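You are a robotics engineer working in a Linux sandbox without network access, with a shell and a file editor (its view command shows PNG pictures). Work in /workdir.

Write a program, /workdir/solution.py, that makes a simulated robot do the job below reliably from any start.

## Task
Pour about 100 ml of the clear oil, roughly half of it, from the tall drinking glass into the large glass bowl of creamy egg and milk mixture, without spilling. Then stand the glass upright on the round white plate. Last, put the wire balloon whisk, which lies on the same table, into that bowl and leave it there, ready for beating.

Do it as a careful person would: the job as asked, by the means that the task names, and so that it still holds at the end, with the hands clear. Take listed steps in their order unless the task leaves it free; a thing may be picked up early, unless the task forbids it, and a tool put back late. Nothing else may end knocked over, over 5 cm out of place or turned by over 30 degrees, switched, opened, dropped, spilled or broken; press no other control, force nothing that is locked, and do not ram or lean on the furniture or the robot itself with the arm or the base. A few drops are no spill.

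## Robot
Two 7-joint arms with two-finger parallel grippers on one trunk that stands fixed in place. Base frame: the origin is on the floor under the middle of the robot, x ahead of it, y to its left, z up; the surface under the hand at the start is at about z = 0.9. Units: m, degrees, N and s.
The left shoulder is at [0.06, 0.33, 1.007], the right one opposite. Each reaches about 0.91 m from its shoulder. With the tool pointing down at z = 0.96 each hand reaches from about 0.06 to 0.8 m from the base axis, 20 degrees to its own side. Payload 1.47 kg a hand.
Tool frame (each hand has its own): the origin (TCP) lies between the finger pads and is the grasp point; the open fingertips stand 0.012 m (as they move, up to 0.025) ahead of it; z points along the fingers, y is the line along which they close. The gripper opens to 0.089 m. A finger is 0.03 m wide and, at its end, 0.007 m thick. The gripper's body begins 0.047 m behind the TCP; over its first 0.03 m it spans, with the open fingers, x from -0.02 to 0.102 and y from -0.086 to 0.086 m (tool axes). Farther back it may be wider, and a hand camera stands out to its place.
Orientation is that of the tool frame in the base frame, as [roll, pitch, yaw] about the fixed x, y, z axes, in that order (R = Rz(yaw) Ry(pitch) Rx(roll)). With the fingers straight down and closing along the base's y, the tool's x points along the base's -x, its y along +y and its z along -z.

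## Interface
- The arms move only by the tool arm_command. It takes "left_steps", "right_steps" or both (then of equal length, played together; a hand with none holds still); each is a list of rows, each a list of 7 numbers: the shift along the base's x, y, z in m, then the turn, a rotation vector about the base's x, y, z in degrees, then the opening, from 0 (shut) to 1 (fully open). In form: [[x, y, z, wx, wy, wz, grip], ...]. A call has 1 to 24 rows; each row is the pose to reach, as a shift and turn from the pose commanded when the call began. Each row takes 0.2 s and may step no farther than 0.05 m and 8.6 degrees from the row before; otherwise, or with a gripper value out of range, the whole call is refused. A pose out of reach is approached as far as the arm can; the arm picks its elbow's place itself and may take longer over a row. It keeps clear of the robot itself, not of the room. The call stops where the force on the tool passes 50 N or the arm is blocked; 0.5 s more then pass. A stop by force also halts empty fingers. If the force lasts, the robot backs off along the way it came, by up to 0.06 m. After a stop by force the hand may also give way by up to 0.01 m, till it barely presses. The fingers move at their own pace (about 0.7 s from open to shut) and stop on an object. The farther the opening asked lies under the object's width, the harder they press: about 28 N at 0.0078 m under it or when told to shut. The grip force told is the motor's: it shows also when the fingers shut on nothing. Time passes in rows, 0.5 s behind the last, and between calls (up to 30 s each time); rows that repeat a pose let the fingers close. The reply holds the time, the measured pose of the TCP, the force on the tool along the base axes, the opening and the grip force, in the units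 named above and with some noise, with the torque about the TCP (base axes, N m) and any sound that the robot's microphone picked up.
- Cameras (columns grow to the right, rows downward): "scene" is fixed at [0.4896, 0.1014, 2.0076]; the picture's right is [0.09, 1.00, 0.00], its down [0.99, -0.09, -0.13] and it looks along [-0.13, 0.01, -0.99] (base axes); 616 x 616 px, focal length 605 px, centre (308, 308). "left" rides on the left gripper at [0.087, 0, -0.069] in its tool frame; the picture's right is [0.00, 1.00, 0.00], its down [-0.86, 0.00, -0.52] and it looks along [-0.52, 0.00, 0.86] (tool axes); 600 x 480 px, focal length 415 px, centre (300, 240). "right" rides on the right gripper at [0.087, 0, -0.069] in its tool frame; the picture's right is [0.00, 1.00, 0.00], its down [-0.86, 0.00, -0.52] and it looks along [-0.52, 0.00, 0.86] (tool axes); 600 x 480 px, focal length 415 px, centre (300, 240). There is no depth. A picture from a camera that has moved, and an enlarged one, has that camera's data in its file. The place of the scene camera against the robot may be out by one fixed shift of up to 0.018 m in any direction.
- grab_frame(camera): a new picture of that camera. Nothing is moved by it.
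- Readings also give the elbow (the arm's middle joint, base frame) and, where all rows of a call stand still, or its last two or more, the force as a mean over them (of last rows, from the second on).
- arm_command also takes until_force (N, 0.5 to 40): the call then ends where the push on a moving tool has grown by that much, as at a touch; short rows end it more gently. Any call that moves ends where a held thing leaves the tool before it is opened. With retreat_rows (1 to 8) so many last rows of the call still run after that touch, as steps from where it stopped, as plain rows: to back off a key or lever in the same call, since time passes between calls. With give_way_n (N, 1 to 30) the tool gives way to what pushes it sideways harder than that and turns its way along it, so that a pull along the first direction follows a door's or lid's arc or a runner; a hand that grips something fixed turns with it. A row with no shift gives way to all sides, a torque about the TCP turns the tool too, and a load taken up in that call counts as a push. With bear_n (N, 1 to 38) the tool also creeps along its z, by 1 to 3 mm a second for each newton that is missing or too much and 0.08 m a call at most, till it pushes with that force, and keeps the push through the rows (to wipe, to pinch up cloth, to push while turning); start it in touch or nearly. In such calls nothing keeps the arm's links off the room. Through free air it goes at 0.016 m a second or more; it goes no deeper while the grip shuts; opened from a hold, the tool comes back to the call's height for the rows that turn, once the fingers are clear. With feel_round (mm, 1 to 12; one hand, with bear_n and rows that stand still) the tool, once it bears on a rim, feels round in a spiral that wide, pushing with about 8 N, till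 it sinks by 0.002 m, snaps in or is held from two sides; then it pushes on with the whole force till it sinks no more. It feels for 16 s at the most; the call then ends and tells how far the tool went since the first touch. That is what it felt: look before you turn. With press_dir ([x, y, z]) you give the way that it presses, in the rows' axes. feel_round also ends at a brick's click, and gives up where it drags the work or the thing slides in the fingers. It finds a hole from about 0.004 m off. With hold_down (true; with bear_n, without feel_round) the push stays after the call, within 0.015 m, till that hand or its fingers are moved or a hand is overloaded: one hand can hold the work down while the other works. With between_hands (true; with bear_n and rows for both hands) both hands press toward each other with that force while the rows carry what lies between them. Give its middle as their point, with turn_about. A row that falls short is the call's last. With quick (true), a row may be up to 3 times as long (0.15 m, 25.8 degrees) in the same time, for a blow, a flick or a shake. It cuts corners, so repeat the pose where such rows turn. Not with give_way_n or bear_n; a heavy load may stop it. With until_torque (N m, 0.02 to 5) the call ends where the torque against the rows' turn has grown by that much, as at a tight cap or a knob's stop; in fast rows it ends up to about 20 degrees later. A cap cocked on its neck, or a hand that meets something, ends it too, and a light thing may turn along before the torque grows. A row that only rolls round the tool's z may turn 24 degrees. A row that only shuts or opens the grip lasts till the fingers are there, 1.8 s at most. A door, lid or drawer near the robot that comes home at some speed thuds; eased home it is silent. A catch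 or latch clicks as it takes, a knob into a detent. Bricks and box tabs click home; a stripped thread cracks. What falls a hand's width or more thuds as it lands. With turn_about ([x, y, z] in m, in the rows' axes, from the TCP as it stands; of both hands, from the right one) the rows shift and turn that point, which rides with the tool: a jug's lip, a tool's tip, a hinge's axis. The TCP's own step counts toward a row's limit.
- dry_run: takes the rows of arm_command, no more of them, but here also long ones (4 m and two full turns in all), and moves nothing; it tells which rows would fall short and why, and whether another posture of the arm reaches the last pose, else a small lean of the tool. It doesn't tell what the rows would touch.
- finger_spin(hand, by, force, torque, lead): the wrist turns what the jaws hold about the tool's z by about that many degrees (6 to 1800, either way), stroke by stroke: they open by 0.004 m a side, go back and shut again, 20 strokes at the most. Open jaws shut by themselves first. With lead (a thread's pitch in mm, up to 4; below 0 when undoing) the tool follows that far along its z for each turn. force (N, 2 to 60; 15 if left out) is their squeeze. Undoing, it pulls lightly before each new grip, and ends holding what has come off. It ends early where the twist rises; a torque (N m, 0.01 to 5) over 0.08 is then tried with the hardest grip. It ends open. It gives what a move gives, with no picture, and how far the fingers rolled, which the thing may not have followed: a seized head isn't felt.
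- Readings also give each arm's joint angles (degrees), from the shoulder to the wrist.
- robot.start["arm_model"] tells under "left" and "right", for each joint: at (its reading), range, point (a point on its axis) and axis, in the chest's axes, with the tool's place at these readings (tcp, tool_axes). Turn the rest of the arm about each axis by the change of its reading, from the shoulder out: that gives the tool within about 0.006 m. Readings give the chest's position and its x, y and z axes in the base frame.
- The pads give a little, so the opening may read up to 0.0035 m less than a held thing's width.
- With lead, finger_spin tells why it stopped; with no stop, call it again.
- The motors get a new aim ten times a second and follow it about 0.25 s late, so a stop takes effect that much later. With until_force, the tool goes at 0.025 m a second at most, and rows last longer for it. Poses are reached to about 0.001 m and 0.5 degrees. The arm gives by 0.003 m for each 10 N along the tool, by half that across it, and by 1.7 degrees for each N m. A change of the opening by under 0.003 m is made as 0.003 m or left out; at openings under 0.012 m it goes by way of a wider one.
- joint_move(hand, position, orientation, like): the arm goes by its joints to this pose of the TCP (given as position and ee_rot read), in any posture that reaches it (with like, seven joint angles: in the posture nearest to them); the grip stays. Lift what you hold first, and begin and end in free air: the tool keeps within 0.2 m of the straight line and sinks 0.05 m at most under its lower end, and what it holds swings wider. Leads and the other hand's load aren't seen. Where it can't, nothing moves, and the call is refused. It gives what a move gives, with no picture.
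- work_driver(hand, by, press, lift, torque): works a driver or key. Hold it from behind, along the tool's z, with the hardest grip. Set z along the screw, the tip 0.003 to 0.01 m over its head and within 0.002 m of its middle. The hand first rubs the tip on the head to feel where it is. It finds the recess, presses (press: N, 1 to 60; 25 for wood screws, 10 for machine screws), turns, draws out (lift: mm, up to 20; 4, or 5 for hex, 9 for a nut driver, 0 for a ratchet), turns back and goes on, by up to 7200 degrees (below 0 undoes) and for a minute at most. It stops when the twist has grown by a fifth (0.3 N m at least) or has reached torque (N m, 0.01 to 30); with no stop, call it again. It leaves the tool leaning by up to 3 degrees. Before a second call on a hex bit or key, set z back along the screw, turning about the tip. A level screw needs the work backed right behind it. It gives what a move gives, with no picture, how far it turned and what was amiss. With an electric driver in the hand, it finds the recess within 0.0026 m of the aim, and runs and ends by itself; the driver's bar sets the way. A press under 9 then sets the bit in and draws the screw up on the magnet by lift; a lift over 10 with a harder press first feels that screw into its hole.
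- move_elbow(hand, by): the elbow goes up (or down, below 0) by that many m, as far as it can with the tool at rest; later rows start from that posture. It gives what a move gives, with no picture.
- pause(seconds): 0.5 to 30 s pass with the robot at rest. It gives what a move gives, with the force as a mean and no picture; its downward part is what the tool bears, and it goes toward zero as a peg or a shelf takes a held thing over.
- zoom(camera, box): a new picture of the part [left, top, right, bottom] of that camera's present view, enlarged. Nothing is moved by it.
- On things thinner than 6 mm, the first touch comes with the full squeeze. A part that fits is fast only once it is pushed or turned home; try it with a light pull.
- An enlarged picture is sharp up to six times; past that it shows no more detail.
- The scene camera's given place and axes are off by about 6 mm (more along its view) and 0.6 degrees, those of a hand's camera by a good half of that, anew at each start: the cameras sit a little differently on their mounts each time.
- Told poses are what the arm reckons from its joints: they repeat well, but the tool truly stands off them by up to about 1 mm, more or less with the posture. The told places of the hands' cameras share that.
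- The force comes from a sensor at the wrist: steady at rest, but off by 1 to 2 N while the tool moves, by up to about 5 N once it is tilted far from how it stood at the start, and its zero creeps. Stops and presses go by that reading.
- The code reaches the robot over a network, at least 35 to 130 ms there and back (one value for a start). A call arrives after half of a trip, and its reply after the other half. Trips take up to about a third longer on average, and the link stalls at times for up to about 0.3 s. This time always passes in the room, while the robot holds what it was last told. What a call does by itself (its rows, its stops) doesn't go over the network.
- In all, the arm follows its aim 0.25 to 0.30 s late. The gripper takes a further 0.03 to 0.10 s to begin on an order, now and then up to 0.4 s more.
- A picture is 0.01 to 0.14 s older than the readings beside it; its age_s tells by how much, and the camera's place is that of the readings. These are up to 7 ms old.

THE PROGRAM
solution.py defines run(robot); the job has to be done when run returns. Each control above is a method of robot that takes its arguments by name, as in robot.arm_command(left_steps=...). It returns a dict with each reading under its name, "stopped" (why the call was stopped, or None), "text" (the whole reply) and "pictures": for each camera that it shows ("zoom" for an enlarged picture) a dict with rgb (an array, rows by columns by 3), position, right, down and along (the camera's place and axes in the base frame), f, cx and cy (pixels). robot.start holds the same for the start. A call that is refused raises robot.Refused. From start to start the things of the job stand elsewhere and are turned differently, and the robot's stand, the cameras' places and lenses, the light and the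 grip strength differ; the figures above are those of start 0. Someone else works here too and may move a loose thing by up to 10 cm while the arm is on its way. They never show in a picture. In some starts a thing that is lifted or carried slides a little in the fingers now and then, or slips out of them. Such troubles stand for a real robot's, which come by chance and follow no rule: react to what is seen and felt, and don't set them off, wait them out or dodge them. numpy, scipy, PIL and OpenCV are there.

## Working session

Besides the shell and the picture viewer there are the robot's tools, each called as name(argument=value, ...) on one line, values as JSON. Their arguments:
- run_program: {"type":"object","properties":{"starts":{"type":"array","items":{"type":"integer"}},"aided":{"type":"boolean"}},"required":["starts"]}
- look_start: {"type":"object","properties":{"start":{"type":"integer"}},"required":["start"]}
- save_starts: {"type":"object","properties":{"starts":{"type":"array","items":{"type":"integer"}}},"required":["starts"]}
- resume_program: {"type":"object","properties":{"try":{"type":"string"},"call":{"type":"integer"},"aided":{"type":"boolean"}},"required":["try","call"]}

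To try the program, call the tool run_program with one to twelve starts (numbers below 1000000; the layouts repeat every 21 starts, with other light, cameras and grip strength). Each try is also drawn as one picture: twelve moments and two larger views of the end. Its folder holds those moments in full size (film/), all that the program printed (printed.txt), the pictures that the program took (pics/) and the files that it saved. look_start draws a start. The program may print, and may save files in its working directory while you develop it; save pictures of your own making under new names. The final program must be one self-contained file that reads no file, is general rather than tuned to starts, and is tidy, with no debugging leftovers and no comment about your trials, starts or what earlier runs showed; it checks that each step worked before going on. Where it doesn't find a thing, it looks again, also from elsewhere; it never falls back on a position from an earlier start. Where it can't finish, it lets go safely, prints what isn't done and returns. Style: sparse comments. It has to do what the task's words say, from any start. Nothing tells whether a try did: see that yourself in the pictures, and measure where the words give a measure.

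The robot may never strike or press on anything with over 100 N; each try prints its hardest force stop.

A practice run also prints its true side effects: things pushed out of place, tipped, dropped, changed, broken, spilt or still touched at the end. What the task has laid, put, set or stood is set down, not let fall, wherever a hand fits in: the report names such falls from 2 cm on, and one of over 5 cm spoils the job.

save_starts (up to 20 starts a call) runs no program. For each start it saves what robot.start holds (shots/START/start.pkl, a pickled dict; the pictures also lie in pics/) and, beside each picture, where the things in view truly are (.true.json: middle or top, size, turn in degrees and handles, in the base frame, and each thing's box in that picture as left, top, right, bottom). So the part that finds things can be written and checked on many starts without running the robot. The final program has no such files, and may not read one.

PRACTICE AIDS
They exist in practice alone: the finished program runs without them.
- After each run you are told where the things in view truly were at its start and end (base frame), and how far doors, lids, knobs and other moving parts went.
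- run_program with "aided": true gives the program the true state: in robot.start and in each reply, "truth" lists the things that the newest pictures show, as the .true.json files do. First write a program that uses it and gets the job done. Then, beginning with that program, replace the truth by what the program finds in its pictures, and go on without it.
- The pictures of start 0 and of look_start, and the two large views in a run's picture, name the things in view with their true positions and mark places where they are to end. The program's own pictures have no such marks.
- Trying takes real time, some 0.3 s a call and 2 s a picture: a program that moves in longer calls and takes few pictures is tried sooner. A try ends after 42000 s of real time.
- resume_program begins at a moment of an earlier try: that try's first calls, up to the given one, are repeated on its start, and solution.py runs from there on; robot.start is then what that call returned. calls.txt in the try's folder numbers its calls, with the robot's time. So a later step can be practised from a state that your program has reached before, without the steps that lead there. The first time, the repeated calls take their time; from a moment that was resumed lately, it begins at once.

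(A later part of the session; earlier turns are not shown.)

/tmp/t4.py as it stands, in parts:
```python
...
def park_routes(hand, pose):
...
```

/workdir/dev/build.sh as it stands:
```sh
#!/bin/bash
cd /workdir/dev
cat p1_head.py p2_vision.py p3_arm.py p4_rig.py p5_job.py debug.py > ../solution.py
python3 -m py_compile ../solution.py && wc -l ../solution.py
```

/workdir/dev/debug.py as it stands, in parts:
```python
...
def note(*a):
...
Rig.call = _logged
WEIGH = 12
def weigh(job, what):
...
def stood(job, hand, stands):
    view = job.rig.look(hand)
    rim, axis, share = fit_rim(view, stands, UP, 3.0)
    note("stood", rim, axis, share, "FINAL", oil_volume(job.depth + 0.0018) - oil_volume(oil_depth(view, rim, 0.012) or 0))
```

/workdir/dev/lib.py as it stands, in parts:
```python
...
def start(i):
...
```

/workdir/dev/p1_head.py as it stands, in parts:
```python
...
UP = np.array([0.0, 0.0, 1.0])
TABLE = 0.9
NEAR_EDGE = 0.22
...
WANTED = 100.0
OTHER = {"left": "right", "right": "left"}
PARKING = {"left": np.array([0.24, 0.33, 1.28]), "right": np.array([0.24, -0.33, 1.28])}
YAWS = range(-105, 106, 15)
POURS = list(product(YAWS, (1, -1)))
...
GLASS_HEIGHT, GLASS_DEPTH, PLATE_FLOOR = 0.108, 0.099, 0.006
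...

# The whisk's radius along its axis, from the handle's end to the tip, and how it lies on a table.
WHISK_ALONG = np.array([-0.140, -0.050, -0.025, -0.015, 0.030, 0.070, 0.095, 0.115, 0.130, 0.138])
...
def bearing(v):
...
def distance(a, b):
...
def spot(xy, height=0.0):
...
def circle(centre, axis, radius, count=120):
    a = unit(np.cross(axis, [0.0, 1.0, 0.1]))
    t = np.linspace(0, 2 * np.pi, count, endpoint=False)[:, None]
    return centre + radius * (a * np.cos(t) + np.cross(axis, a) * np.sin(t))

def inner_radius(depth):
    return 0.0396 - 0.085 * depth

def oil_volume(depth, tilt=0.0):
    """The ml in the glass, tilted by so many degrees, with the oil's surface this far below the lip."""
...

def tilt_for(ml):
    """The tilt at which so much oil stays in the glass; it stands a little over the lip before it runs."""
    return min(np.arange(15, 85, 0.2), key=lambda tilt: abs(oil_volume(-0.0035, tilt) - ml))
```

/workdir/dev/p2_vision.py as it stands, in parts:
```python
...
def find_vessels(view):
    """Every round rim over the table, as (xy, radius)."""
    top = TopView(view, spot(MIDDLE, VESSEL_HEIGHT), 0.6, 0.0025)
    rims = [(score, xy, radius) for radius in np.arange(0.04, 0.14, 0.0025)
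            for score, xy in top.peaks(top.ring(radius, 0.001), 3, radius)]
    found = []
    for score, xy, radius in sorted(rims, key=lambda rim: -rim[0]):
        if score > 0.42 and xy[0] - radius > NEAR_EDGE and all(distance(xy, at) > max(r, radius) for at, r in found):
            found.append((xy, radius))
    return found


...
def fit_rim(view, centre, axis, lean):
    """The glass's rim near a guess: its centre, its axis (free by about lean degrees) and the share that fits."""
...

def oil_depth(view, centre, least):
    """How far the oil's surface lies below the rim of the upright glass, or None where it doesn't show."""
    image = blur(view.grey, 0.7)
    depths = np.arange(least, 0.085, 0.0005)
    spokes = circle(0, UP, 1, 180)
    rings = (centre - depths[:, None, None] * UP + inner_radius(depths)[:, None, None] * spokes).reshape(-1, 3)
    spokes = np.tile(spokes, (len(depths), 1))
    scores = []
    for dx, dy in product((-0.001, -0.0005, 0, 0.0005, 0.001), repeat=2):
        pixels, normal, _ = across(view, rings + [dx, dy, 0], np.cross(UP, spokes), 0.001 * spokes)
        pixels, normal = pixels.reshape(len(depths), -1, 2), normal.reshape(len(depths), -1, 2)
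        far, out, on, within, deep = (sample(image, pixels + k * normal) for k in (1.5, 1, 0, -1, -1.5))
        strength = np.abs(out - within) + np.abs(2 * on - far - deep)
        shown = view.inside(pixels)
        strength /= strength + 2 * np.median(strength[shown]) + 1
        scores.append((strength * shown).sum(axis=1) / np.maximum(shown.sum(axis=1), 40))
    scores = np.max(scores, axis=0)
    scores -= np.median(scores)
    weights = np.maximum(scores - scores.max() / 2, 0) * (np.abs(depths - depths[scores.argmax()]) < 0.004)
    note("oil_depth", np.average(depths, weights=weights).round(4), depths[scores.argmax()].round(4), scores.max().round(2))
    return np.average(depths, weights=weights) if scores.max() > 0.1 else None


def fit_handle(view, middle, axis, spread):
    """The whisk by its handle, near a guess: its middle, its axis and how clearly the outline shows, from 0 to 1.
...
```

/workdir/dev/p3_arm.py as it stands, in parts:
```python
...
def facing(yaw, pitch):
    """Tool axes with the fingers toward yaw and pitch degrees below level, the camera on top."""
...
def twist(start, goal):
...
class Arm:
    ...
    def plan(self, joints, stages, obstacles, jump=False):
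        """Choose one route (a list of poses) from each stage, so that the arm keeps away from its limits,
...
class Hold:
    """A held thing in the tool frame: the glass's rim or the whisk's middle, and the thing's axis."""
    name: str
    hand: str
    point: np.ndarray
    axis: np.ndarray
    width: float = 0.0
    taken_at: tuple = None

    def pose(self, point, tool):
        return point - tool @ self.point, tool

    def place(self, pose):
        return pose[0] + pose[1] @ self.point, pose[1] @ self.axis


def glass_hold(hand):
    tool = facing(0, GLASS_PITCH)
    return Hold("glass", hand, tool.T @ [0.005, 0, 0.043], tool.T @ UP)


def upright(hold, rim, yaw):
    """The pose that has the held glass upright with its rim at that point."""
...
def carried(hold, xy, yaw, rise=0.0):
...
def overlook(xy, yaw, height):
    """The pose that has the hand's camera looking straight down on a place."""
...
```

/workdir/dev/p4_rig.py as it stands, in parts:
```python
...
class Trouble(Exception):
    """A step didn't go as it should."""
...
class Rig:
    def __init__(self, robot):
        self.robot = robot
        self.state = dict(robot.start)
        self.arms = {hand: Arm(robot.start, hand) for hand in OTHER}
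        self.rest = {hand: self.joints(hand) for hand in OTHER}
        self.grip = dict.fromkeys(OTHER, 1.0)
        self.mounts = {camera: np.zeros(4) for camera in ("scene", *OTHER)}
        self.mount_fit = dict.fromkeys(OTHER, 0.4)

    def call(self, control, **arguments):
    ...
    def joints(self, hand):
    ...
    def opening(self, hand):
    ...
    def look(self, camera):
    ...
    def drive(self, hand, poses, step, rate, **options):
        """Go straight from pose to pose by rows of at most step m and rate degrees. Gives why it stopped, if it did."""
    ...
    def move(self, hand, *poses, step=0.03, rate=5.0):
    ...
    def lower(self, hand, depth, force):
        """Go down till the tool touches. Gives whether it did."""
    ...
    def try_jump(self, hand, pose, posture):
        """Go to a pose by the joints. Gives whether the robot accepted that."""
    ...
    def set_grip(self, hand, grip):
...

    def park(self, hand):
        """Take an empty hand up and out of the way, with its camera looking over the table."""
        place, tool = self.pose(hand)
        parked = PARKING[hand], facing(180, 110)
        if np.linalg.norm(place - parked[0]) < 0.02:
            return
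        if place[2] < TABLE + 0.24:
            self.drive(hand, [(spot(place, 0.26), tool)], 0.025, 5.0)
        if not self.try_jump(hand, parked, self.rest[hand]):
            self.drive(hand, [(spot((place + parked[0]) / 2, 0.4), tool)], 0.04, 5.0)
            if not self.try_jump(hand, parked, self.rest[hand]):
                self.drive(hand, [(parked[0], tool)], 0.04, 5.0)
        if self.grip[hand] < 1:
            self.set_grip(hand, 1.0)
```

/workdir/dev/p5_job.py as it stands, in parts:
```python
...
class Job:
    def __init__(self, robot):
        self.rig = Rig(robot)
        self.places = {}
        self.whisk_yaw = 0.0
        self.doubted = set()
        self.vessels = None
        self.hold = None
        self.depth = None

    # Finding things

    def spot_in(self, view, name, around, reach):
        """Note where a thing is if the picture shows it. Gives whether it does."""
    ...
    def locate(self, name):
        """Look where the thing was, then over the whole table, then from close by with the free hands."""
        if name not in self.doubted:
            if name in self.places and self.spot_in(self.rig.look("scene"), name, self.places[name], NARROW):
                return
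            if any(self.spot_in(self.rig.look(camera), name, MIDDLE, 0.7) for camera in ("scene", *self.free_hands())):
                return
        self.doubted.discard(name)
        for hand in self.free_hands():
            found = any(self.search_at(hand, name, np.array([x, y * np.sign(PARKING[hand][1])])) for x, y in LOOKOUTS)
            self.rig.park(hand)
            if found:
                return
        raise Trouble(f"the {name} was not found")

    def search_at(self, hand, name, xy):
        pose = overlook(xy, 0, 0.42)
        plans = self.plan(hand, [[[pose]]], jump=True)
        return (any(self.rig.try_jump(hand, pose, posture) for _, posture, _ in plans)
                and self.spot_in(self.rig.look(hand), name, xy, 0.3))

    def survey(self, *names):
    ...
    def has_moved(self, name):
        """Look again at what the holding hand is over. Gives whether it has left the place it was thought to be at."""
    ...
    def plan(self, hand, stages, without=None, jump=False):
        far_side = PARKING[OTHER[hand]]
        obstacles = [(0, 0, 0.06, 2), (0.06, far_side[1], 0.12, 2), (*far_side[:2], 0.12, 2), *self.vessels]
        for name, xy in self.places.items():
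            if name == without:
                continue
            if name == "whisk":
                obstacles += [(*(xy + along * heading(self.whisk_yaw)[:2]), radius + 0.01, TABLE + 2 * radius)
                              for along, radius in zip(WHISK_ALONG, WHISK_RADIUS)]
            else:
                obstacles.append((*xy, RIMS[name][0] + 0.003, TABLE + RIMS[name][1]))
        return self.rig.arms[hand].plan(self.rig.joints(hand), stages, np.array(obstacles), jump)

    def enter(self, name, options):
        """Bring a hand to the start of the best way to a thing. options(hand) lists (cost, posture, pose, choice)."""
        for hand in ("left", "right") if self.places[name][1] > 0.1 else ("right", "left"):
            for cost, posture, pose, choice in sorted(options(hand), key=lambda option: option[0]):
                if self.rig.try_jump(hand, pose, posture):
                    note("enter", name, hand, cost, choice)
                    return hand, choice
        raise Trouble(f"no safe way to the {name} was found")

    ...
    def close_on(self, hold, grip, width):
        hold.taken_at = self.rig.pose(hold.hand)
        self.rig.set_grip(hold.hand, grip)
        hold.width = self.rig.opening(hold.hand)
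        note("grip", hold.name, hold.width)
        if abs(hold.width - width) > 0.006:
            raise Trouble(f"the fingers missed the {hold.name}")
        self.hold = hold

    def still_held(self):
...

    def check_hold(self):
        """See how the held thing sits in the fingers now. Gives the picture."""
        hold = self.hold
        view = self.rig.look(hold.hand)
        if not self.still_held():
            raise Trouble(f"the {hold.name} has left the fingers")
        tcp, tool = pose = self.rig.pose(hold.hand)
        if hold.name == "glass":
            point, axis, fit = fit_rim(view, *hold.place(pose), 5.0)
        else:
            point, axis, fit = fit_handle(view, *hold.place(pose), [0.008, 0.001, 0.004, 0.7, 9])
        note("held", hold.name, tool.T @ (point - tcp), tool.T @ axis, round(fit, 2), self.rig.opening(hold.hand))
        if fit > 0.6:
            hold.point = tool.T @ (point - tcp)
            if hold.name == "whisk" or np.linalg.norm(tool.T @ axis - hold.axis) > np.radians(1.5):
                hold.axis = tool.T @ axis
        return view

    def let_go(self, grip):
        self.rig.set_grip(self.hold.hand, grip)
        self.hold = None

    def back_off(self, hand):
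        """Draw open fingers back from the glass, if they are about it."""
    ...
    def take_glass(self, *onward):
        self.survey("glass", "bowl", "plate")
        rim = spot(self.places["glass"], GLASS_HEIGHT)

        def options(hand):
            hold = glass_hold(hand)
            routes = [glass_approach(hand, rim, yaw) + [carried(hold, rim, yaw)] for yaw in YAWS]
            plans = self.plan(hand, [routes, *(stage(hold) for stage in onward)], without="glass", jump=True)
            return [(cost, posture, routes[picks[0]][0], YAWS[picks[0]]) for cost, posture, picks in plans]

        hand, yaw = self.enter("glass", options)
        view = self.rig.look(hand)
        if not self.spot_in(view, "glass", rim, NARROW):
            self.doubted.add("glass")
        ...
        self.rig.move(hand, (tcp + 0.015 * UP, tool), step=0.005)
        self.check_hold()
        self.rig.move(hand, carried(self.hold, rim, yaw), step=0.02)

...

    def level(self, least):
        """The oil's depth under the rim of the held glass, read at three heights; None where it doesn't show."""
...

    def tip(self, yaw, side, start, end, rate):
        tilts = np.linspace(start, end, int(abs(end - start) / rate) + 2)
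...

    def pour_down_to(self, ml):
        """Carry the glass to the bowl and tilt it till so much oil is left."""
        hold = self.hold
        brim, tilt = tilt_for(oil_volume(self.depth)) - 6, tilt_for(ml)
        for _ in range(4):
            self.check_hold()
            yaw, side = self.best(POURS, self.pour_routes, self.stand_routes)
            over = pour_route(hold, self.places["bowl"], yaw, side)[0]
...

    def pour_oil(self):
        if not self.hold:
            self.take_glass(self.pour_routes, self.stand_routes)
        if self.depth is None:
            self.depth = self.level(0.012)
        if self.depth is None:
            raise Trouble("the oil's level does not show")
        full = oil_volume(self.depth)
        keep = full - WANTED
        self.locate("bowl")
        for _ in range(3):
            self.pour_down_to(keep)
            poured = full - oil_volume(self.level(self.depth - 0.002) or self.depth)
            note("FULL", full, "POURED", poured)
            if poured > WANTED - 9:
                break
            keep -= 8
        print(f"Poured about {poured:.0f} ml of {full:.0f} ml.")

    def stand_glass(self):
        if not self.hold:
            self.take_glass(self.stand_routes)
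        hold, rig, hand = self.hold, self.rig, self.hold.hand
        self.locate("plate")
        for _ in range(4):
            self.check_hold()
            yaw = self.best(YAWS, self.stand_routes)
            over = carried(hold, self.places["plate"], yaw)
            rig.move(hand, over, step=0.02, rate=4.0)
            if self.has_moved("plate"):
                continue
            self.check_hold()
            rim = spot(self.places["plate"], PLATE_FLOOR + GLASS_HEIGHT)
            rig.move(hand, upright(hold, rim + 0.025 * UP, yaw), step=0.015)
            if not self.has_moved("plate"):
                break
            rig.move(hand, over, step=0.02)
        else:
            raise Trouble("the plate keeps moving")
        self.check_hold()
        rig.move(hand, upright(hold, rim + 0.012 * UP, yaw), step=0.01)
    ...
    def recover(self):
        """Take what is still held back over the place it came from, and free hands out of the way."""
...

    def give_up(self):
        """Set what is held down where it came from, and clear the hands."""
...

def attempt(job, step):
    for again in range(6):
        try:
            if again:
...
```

```bash
cd /workdir/dev; cp -r . /tmp/dev_010; python3 - <<'E'
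import re
def sub(f,a,b):
    t=open(f).read(); assert t.count(a)==1,(f,a,t.count(a)); open(f,'w').write(t.replace(a,b))
sub('p1_head.py','np.array([0.24, 0.33, 1.28]), "right": np.array([0.24, -0.33, 1.28])','np.array([0.3, 0.33, 1.28]), "right": np.array([0.3, -0.33, 1.28])')
sub('p1_head.py','''count)[:, None]''' if False else '''np.sin(t))

def inner''','''np.sin(t))


def inner''')
sub('p1_head.py','''def tilt_for(ml):''','''def depth_for(ml):
    return min(np.arange(0, GLASS_DEPTH, 0.0005), key=lambda depth: abs(oil_volume(depth) - ml))


def tilt_for(ml):''')
t=open('p1_head.py').read().rstrip('\n')+'\n'; open('p1_head.py','w').write(t)
t=open('p2_vision.py').read().lstrip('\n'); open('p2_vision.py','w').write('\n\n'+t)

sub('p2_vision.py','''        if score > 0.42 and xy[0] - radius > NEAR_EDGE and all(distance(xy, at) > max(r, radius) for at, r in found):
''','''        clear = score > (0.4 if xy[0] - radius > 2 * NEAR_EDGE else 0.55)  # The robot's round foot shows near the edge.
        if clear and xy[0] - radius > NEAR_EDGE and all(distance(xy, at) > max(r, radius) for at, r in found):
''')
sub('p2_vision.py','''def oil_depth(view''','''def fit_held_rim(view, centre, axis, ahead):
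    """As fit_rim, for a glass that may have slid along its axis or along the fingers."""
    best = centre, axis, 0.0
    for forward, down in product((0, 0.012, -0.012), (0, 0.01, 0.02, -0.01, 0.03, 0.04)):
        fit = fit_rim(view, centre + forward * ahead - down * axis, axis, 5.0)
        if fit[2] > best[2] and fit[1] @ axis > 0.9:
            best = fit
        if best[2] > 0.75:
            break
    return best


def oil_depth(view''')

sub('p3_arm.py','''def glass_hold(hand):''','''def park_routes(hand, start):
    """To the parking place, with the camera looking over the table: directly, or rolling either way round."""
    parked = PARKING[hand], facing(-20 * np.sign(PARKING[hand][1]), 25)
    direct = Rotation.from_rotvec(twist(start[1], parked[1]) / 2).as_matrix() @ start[1]
    return [[((start[0] + parked[0]) / 2 + [0.03, 0, 0], tool), parked] for tool in (direct, facing(90, 70), facing(-90, 70))]


def glass_hold(hand):''')
sub('p3_arm.py','''    taken_at: tuple = None
''','''    taken_at: tuple = None
    taken_from: np.ndarray = None
''')

t=open('p4_rig.py').read()
t=t[:t.index('\n    def park(self')]
t=t.replace('''        self.rest = {hand: self.joints(hand) for hand in OTHER}
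''','')
open('p4_rig.py','w').write(t)

f='p5_job.py'
t=open(f).read().replace('self.rig.park(','self.park(').replace('rig.park(','self.park('); open(f,'w').write(t)
sub(f,'''        self.vessels = None
        self.hold = None
        self.depth = None
''','''        self.vessels = None
        self.hold = None
        self.depth = None
        self.regrasps = 0
''')
sub(f,'''(*far_side[:2], 0.12, 2), *self.vessels]''','''(*far_side[:2], 0.12, 2), *(self.vessels or [])]''')
sub(f,'''    def enter(self, name, options):''','''    def park(self, hand):
        """Take an empty hand up and out of the way."""
        rig = self.rig
        place, tool = rig.pose(hand)
        if np.linalg.norm(place - PARKING[hand]) < 0.02:
            return
        if place[2] < TABLE + 0.25:
            rig.drive(hand, [(spot(place, 0.26), tool)], 0.025, 5.0)
        routes = park_routes(hand, rig.pose(hand))
        plans = self.plan(hand, [routes])
        note("park", hand, [(round(cost, 2), picks) for cost, _, picks in plans])
        if plans:
            rig.drive(hand, routes[plans[0][2][0]], 0.035, 7.0)
        elif not self.jump(hand, routes[0][-1]):
            rig.drive(hand, [(PARKING[hand], tool)], 0.035, 7.0)
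        note("parked", hand, rig.pose(hand)[0], rig.joints(hand))
        if rig.grip[hand] < 1:
            rig.set_grip(hand, 1.0)

    def jump(self, hand, pose):
        return any(self.rig.try_jump(hand, pose, posture) for _, posture, _ in self.plan(hand, [[[pose]]], jump=True))

    def enter(self, name, options):''')
sub(f,'''        pose = overlook(xy, 0, 0.42)
        plans = self.plan(hand, [[[pose]]], jump=True)
        return (any(self.rig.try_jump(hand, pose, posture) for _, posture, _ in plans)
                and self.spot_in(self.rig.look(hand), name, xy, 0.3))
''','''        return self.jump(hand, overlook(xy, 0, 0.42)) and self.spot_in(self.rig.look(hand), name, xy, 0.3)
''')
sub(f,'''        hold.taken_at = self.rig.pose(hold.hand)
''','''        hold.taken_at, hold.taken_from = self.rig.pose(hold.hand), self.places[hold.name]
''')
t=open(f).read()
a=t.index('    def check_hold(self):'); b=t.index('    def let_go(self')
t=t[:a]+'''    def check_hold(self):
        """See how the held thing sits in the fingers now. Gives the picture if it shows that clearly."""
        hold = self.hold
        view = self.rig.look(hold.hand)
        if not self.still_held():
            raise Trouble(f"the {hold.name} has left the fingers")
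        tcp, tool = pose = self.rig.pose(hold.hand)
        if hold.name == "glass":
            point, axis, fit = fit_held_rim(view, *hold.place(pose), tool[:, 2])
        else:
            point, axis, fit = fit_handle(view, *hold.place(pose), [0.008, 0.001, 0.004, 0.7, 9])
        note("held", hold.name, tool.T @ (point - tcp), tool.T @ axis, round(fit, 2), self.rig.opening(hold.hand))
        if fit < 0.62:
            if abs(self.rig.opening(hold.hand) - hold.width) > 0.0008:
                raise Trouble(f"the {hold.name} has shifted in the fingers and does not show clearly")
            return None
        hold.point, hold.width = tool.T @ (point - tcp), self.rig.opening(hold.hand)
        if hold.name == "whisk" or np.linalg.norm(tool.T @ axis - hold.axis) > np.radians(1.5):
            hold.axis = tool.T @ axis
        return view

'''+t[b:]
a=t.index('    def level(self, least):'); b=t.index('    def tip(self')
t=t[:a]+'''    def glass_has_slid(self):
        """Whether the fingers are so far off their place on the glass that it is to be taken anew."""
        slide = np.linalg.norm(self.hold.point - glass_hold(self.hold.hand).point)
        return slide > (0.013 if self.regrasps < 2 else 0.026)

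    def check_pouring_hold(self):
        self.check_hold()
        if self.glass_has_slid():
            raise Trouble("the glass has slid in the fingers")

    def level(self, least):
        """The oil's depth under the rim of the held glass, read at several heights; None unless they agree."""
        hold, depths, agreeing = self.hold, [], []
        pose = self.rig.pose(hold.hand)
        xy, yaw = hold.place(pose)[0], bearing(pose[1][:, 2])
        for rise in (0.04, 0.02, 0.0, 0.03, 0.06, 0.01):
            self.rig.move(hold.hand, carried(hold, xy, yaw, rise), step=0.01)
            self.rig.call("pause", seconds=1)
            view = self.check_hold()
            depth = view and oil_depth(view, hold.place(self.rig.pose(hold.hand))[0], least)
            if depth:
                depths.append(depth)
                agreeing = max(([other for other in depths if abs(other - one) < 0.002] for one in depths), key=len)
            if len(agreeing) == 3:
                break
        return np.median(agreeing) if len(agreeing) > 1 else None

'''+t[b:]
a=t.index('    def pour_oil(self):'); b=t.index('    # The whisk')
t=t[:a]+'''    def pour_oil(self):
        if self.hold and self.glass_has_slid():
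            self.regrasps += 1
            self.put_back()
        if not self.hold:
            self.take_glass(self.pour_routes, self.stand_routes)
        self.depth = self.depth or self.level(0.012)
        if not self.depth:
            print("The oil's level does not show; taking the amount wanted for half of it.")
            self.depth = depth_for(2 * WANTED)
        full = oil_volume(self.depth)
        self.locate("bowl")
        for extra in (0, 8, 16):
            self.pour_down_to(full - WANTED - extra)
            depth = self.level(self.depth - 0.002)
            if not depth:
                print("The oil's level does not show after pouring; the amount goes by the tilt alone.")
                return
            note("FULL", full, "POURED", full - oil_volume(depth))
            if full - oil_volume(depth) > WANTED - 9:
                break
        print(f"Poured about {full - oil_volume(depth):.0f} ml of {full:.0f} ml.")

    def set_glass(self, xy, floor, yaw):
        """Ease the glass down from just above a place, and let go of it once it stands there."""
        hold, rig, hand = self.hold, self.rig, self.hold.hand
        rim = spot(xy, floor + GLASS_HEIGHT)
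        self.check_hold()
        rig.move(hand, upright(hold, rim + 0.012 * UP, yaw), step=0.006)
        touched = rig.lower(hand, 0.022, 3)
        self.check_hold()
        stands, axis = hold.place(rig.pose(hand))
        note("stands", stands, axis)
        if not touched or abs(stands[2] - rim[2]) > 0.005 or axis[2] < np.cos(np.radians(6)):
            raise Trouble("the glass did not come to stand as it should")
        self.let_go(1.0)
        self.places["glass"] = stands[:2]
        self.back_off(hand)
        stood(self, hand, stands)

    def stand_glass(self):
        if not self.hold:
            self.take_glass(self.stand_routes)
        hold, rig, hand = self.hold, self.rig, self.hold.hand
        self.locate("plate")
        for _ in range(4):
            self.check_hold()
            yaw = self.best(YAWS, self.stand_routes)
            over = carried(hold, self.places["plate"], yaw)
            rig.move(hand, over, step=0.02, rate=4.0)
            if self.has_moved("plate"):
                continue
            self.check_hold()
            rig.move(hand, upright(hold, spot(self.places["plate"], GLASS_HEIGHT + 0.045), yaw), step=0.015)
            if not self.has_moved("plate"):
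                break
            rig.move(hand, over, step=0.02)
        else:
            raise Trouble("the plate keeps moving")
        self.set_glass(self.places["plate"], PLATE_FLOOR, yaw)
        self.survey("plate", "glass")
        if distance(self.places["glass"], self.places["plate"]) > 0.035:
            raise Trouble("the glass does not stand on the plate's middle")

'''+t[b:]
a=t.index('    def give_up(self):'); b=t.index('\n\ndef attempt')
t=t[:a]+'''    def put_back(self):
        """Set what is held down where it came from; the hand is over that place."""
        hold, (place, tool) = self.hold, self.hold.taken_at
        if hold.name == "glass":
            yaw = bearing(tool[:, 2])
            self.check_hold()
            self.rig.move(hold.hand, upright(hold, spot(hold.taken_from, GLASS_HEIGHT + 0.04), yaw), step=0.015)
            self.set_glass(hold.taken_from, 0.0, yaw)
        else:
            self.rig.move(hold.hand, (place + 0.04 * UP, tool), step=0.015)
            self.rig.lower(hold.hand, 0.05, 3)
            self.let_go(0.75)

    def give_up(self):
        self.recover()
        if self.hold:
            self.put_back()
            self.recover()
'''+t[b:]
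open(f,'w').write(t)
sub(f,'''        for _ in range(4):
            self.check_hold()
            yaw, side = self.best(POURS''','''        for _ in range(4):
            self.check_pouring_hold()
            yaw, side = self.best(POURS''')
sub(f,'''            self.check_hold()
            weigh(self, "before")''','''            self.check_pouring_hold()
            weigh(self, "before")''')
sub(f,'''        self.check_hold()
        self.tip(yaw, side, brim - 8, brim, 1.5)''','''        self.check_pouring_hold()
        self.tip(yaw, side, brim - 8, brim, 1.5)''')
sub(f,'for again in range(6):','for again in range(8):')
sub('debug.py','''"FINAL", oil_volume(job.depth + 0.0018) - oil_volume(oil_depth(view, rim, 0.012) or 0))''','''"FINAL", oil_volume(job.depth or 0) - oil_volume(oil_depth(view, rim, 0.012) or 0))''')
sub('debug.py','WEIGH = 12','WEIGH = 6')
E
./build.sh; sed -n '/def recover/,$p' p5_job.py
```

```text
1233 ../solution.py
    def recover(self):
        """Take what is still held back over the place it came from, and free hands out of the way."""
        if self.hold and not self.still_held():
            self.hold = None
        if self.hold:
            hold, (place, tool) = self.hold, self.hold.taken_at
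            tcp, now = self.rig.pose(hold.hand)
            if hold.name == "glass":
                raised = carried(hold, hold.place((tcp, now))[0], bearing(now[:, 2]))
            else:
                raised = spot(tcp, 0.25), now
            self.rig.drive(hold.hand, [raised, (place + 0.15 * UP, tool)], 0.015, 2.5)
        for hand in self.free_hands():
            if self.rig.grip[hand] < 1:
                self.rig.set_grip(hand, 1.0)
            self.back_off(hand)
            self.park(hand)

    def put_back(self):
        """Set what is held down where it came from; the hand is over that place."""
        hold, (place, tool) = self.hold, self.hold.taken_at
        if hold.name == "glass":
            yaw = bearing(tool[:, 2])
            self.check_hold()
            self.rig.move(hold.hand, upright(hold, spot(hold.taken_from, GLASS_HEIGHT + 0.04), yaw), step=0.015)
            self.set_glass(hold.taken_from, 0.0, yaw)
        else:
            self.rig.move(hold.hand, (place + 0.04 * UP, tool), step=0.015)
            self.rig.lower(hold.hand, 0.05, 3)
            self.let_go(0.75)

    def give_up(self):
        self.recover()
        if self.hold:
            self.put_back()
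            self.recover()


def attempt(job, step):
    for again in range(8):
        try:
            if again:
                job.recover()
            step()
            return True
        except Trouble as trouble:
            print(f"Trouble: {trouble}.")
    return False


def run(robot):
    job = Job(robot)
    steps = [("pouring the oil", job.pour_oil), ("standing the glass on the plate", job.stand_glass),
             ("putting the whisk into the bowl", job.leave_whisk)]
    while steps and attempt(job, steps[0][1]):
        steps.pop(0)
    if steps:
        attempt(job, job.give_up)
        print("Not done: " + ", ".join(name for name, _ in steps) + ".")
    else:
        print("Done.")
```

```bash
cd /workdir/dev; python3 - <<'E'
def sub(f,a,b):
    t=open(f).read(); assert t.count(a)==1,(f,a,t.count(a)); open(f,'w').write(t.replace(a,b))
sub('p5_job.py','''                raised = carried(hold, hold.place((tcp, now))[0], bearing(now[:, 2]))
            else:
                raised = spot(tcp, 0.25), now
            self.rig.drive(hold.hand, [raised, (place + 0.15 * UP, tool)], 0.015, 2.5)
''','''                route = [carried(hold, xy, bearing(axes[:, 2]))
                         for xy, axes in ((hold.place((tcp, now))[0], now), (hold.taken_from, tool))]
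            else:
                route = [(spot(tcp, 0.25), now), (place + 0.15 * UP, tool)]
            self.rig.drive(hold.hand, route, 0.015, 2.5)
''')
E
./build.sh
```

```text
1234 ../solution.py
```

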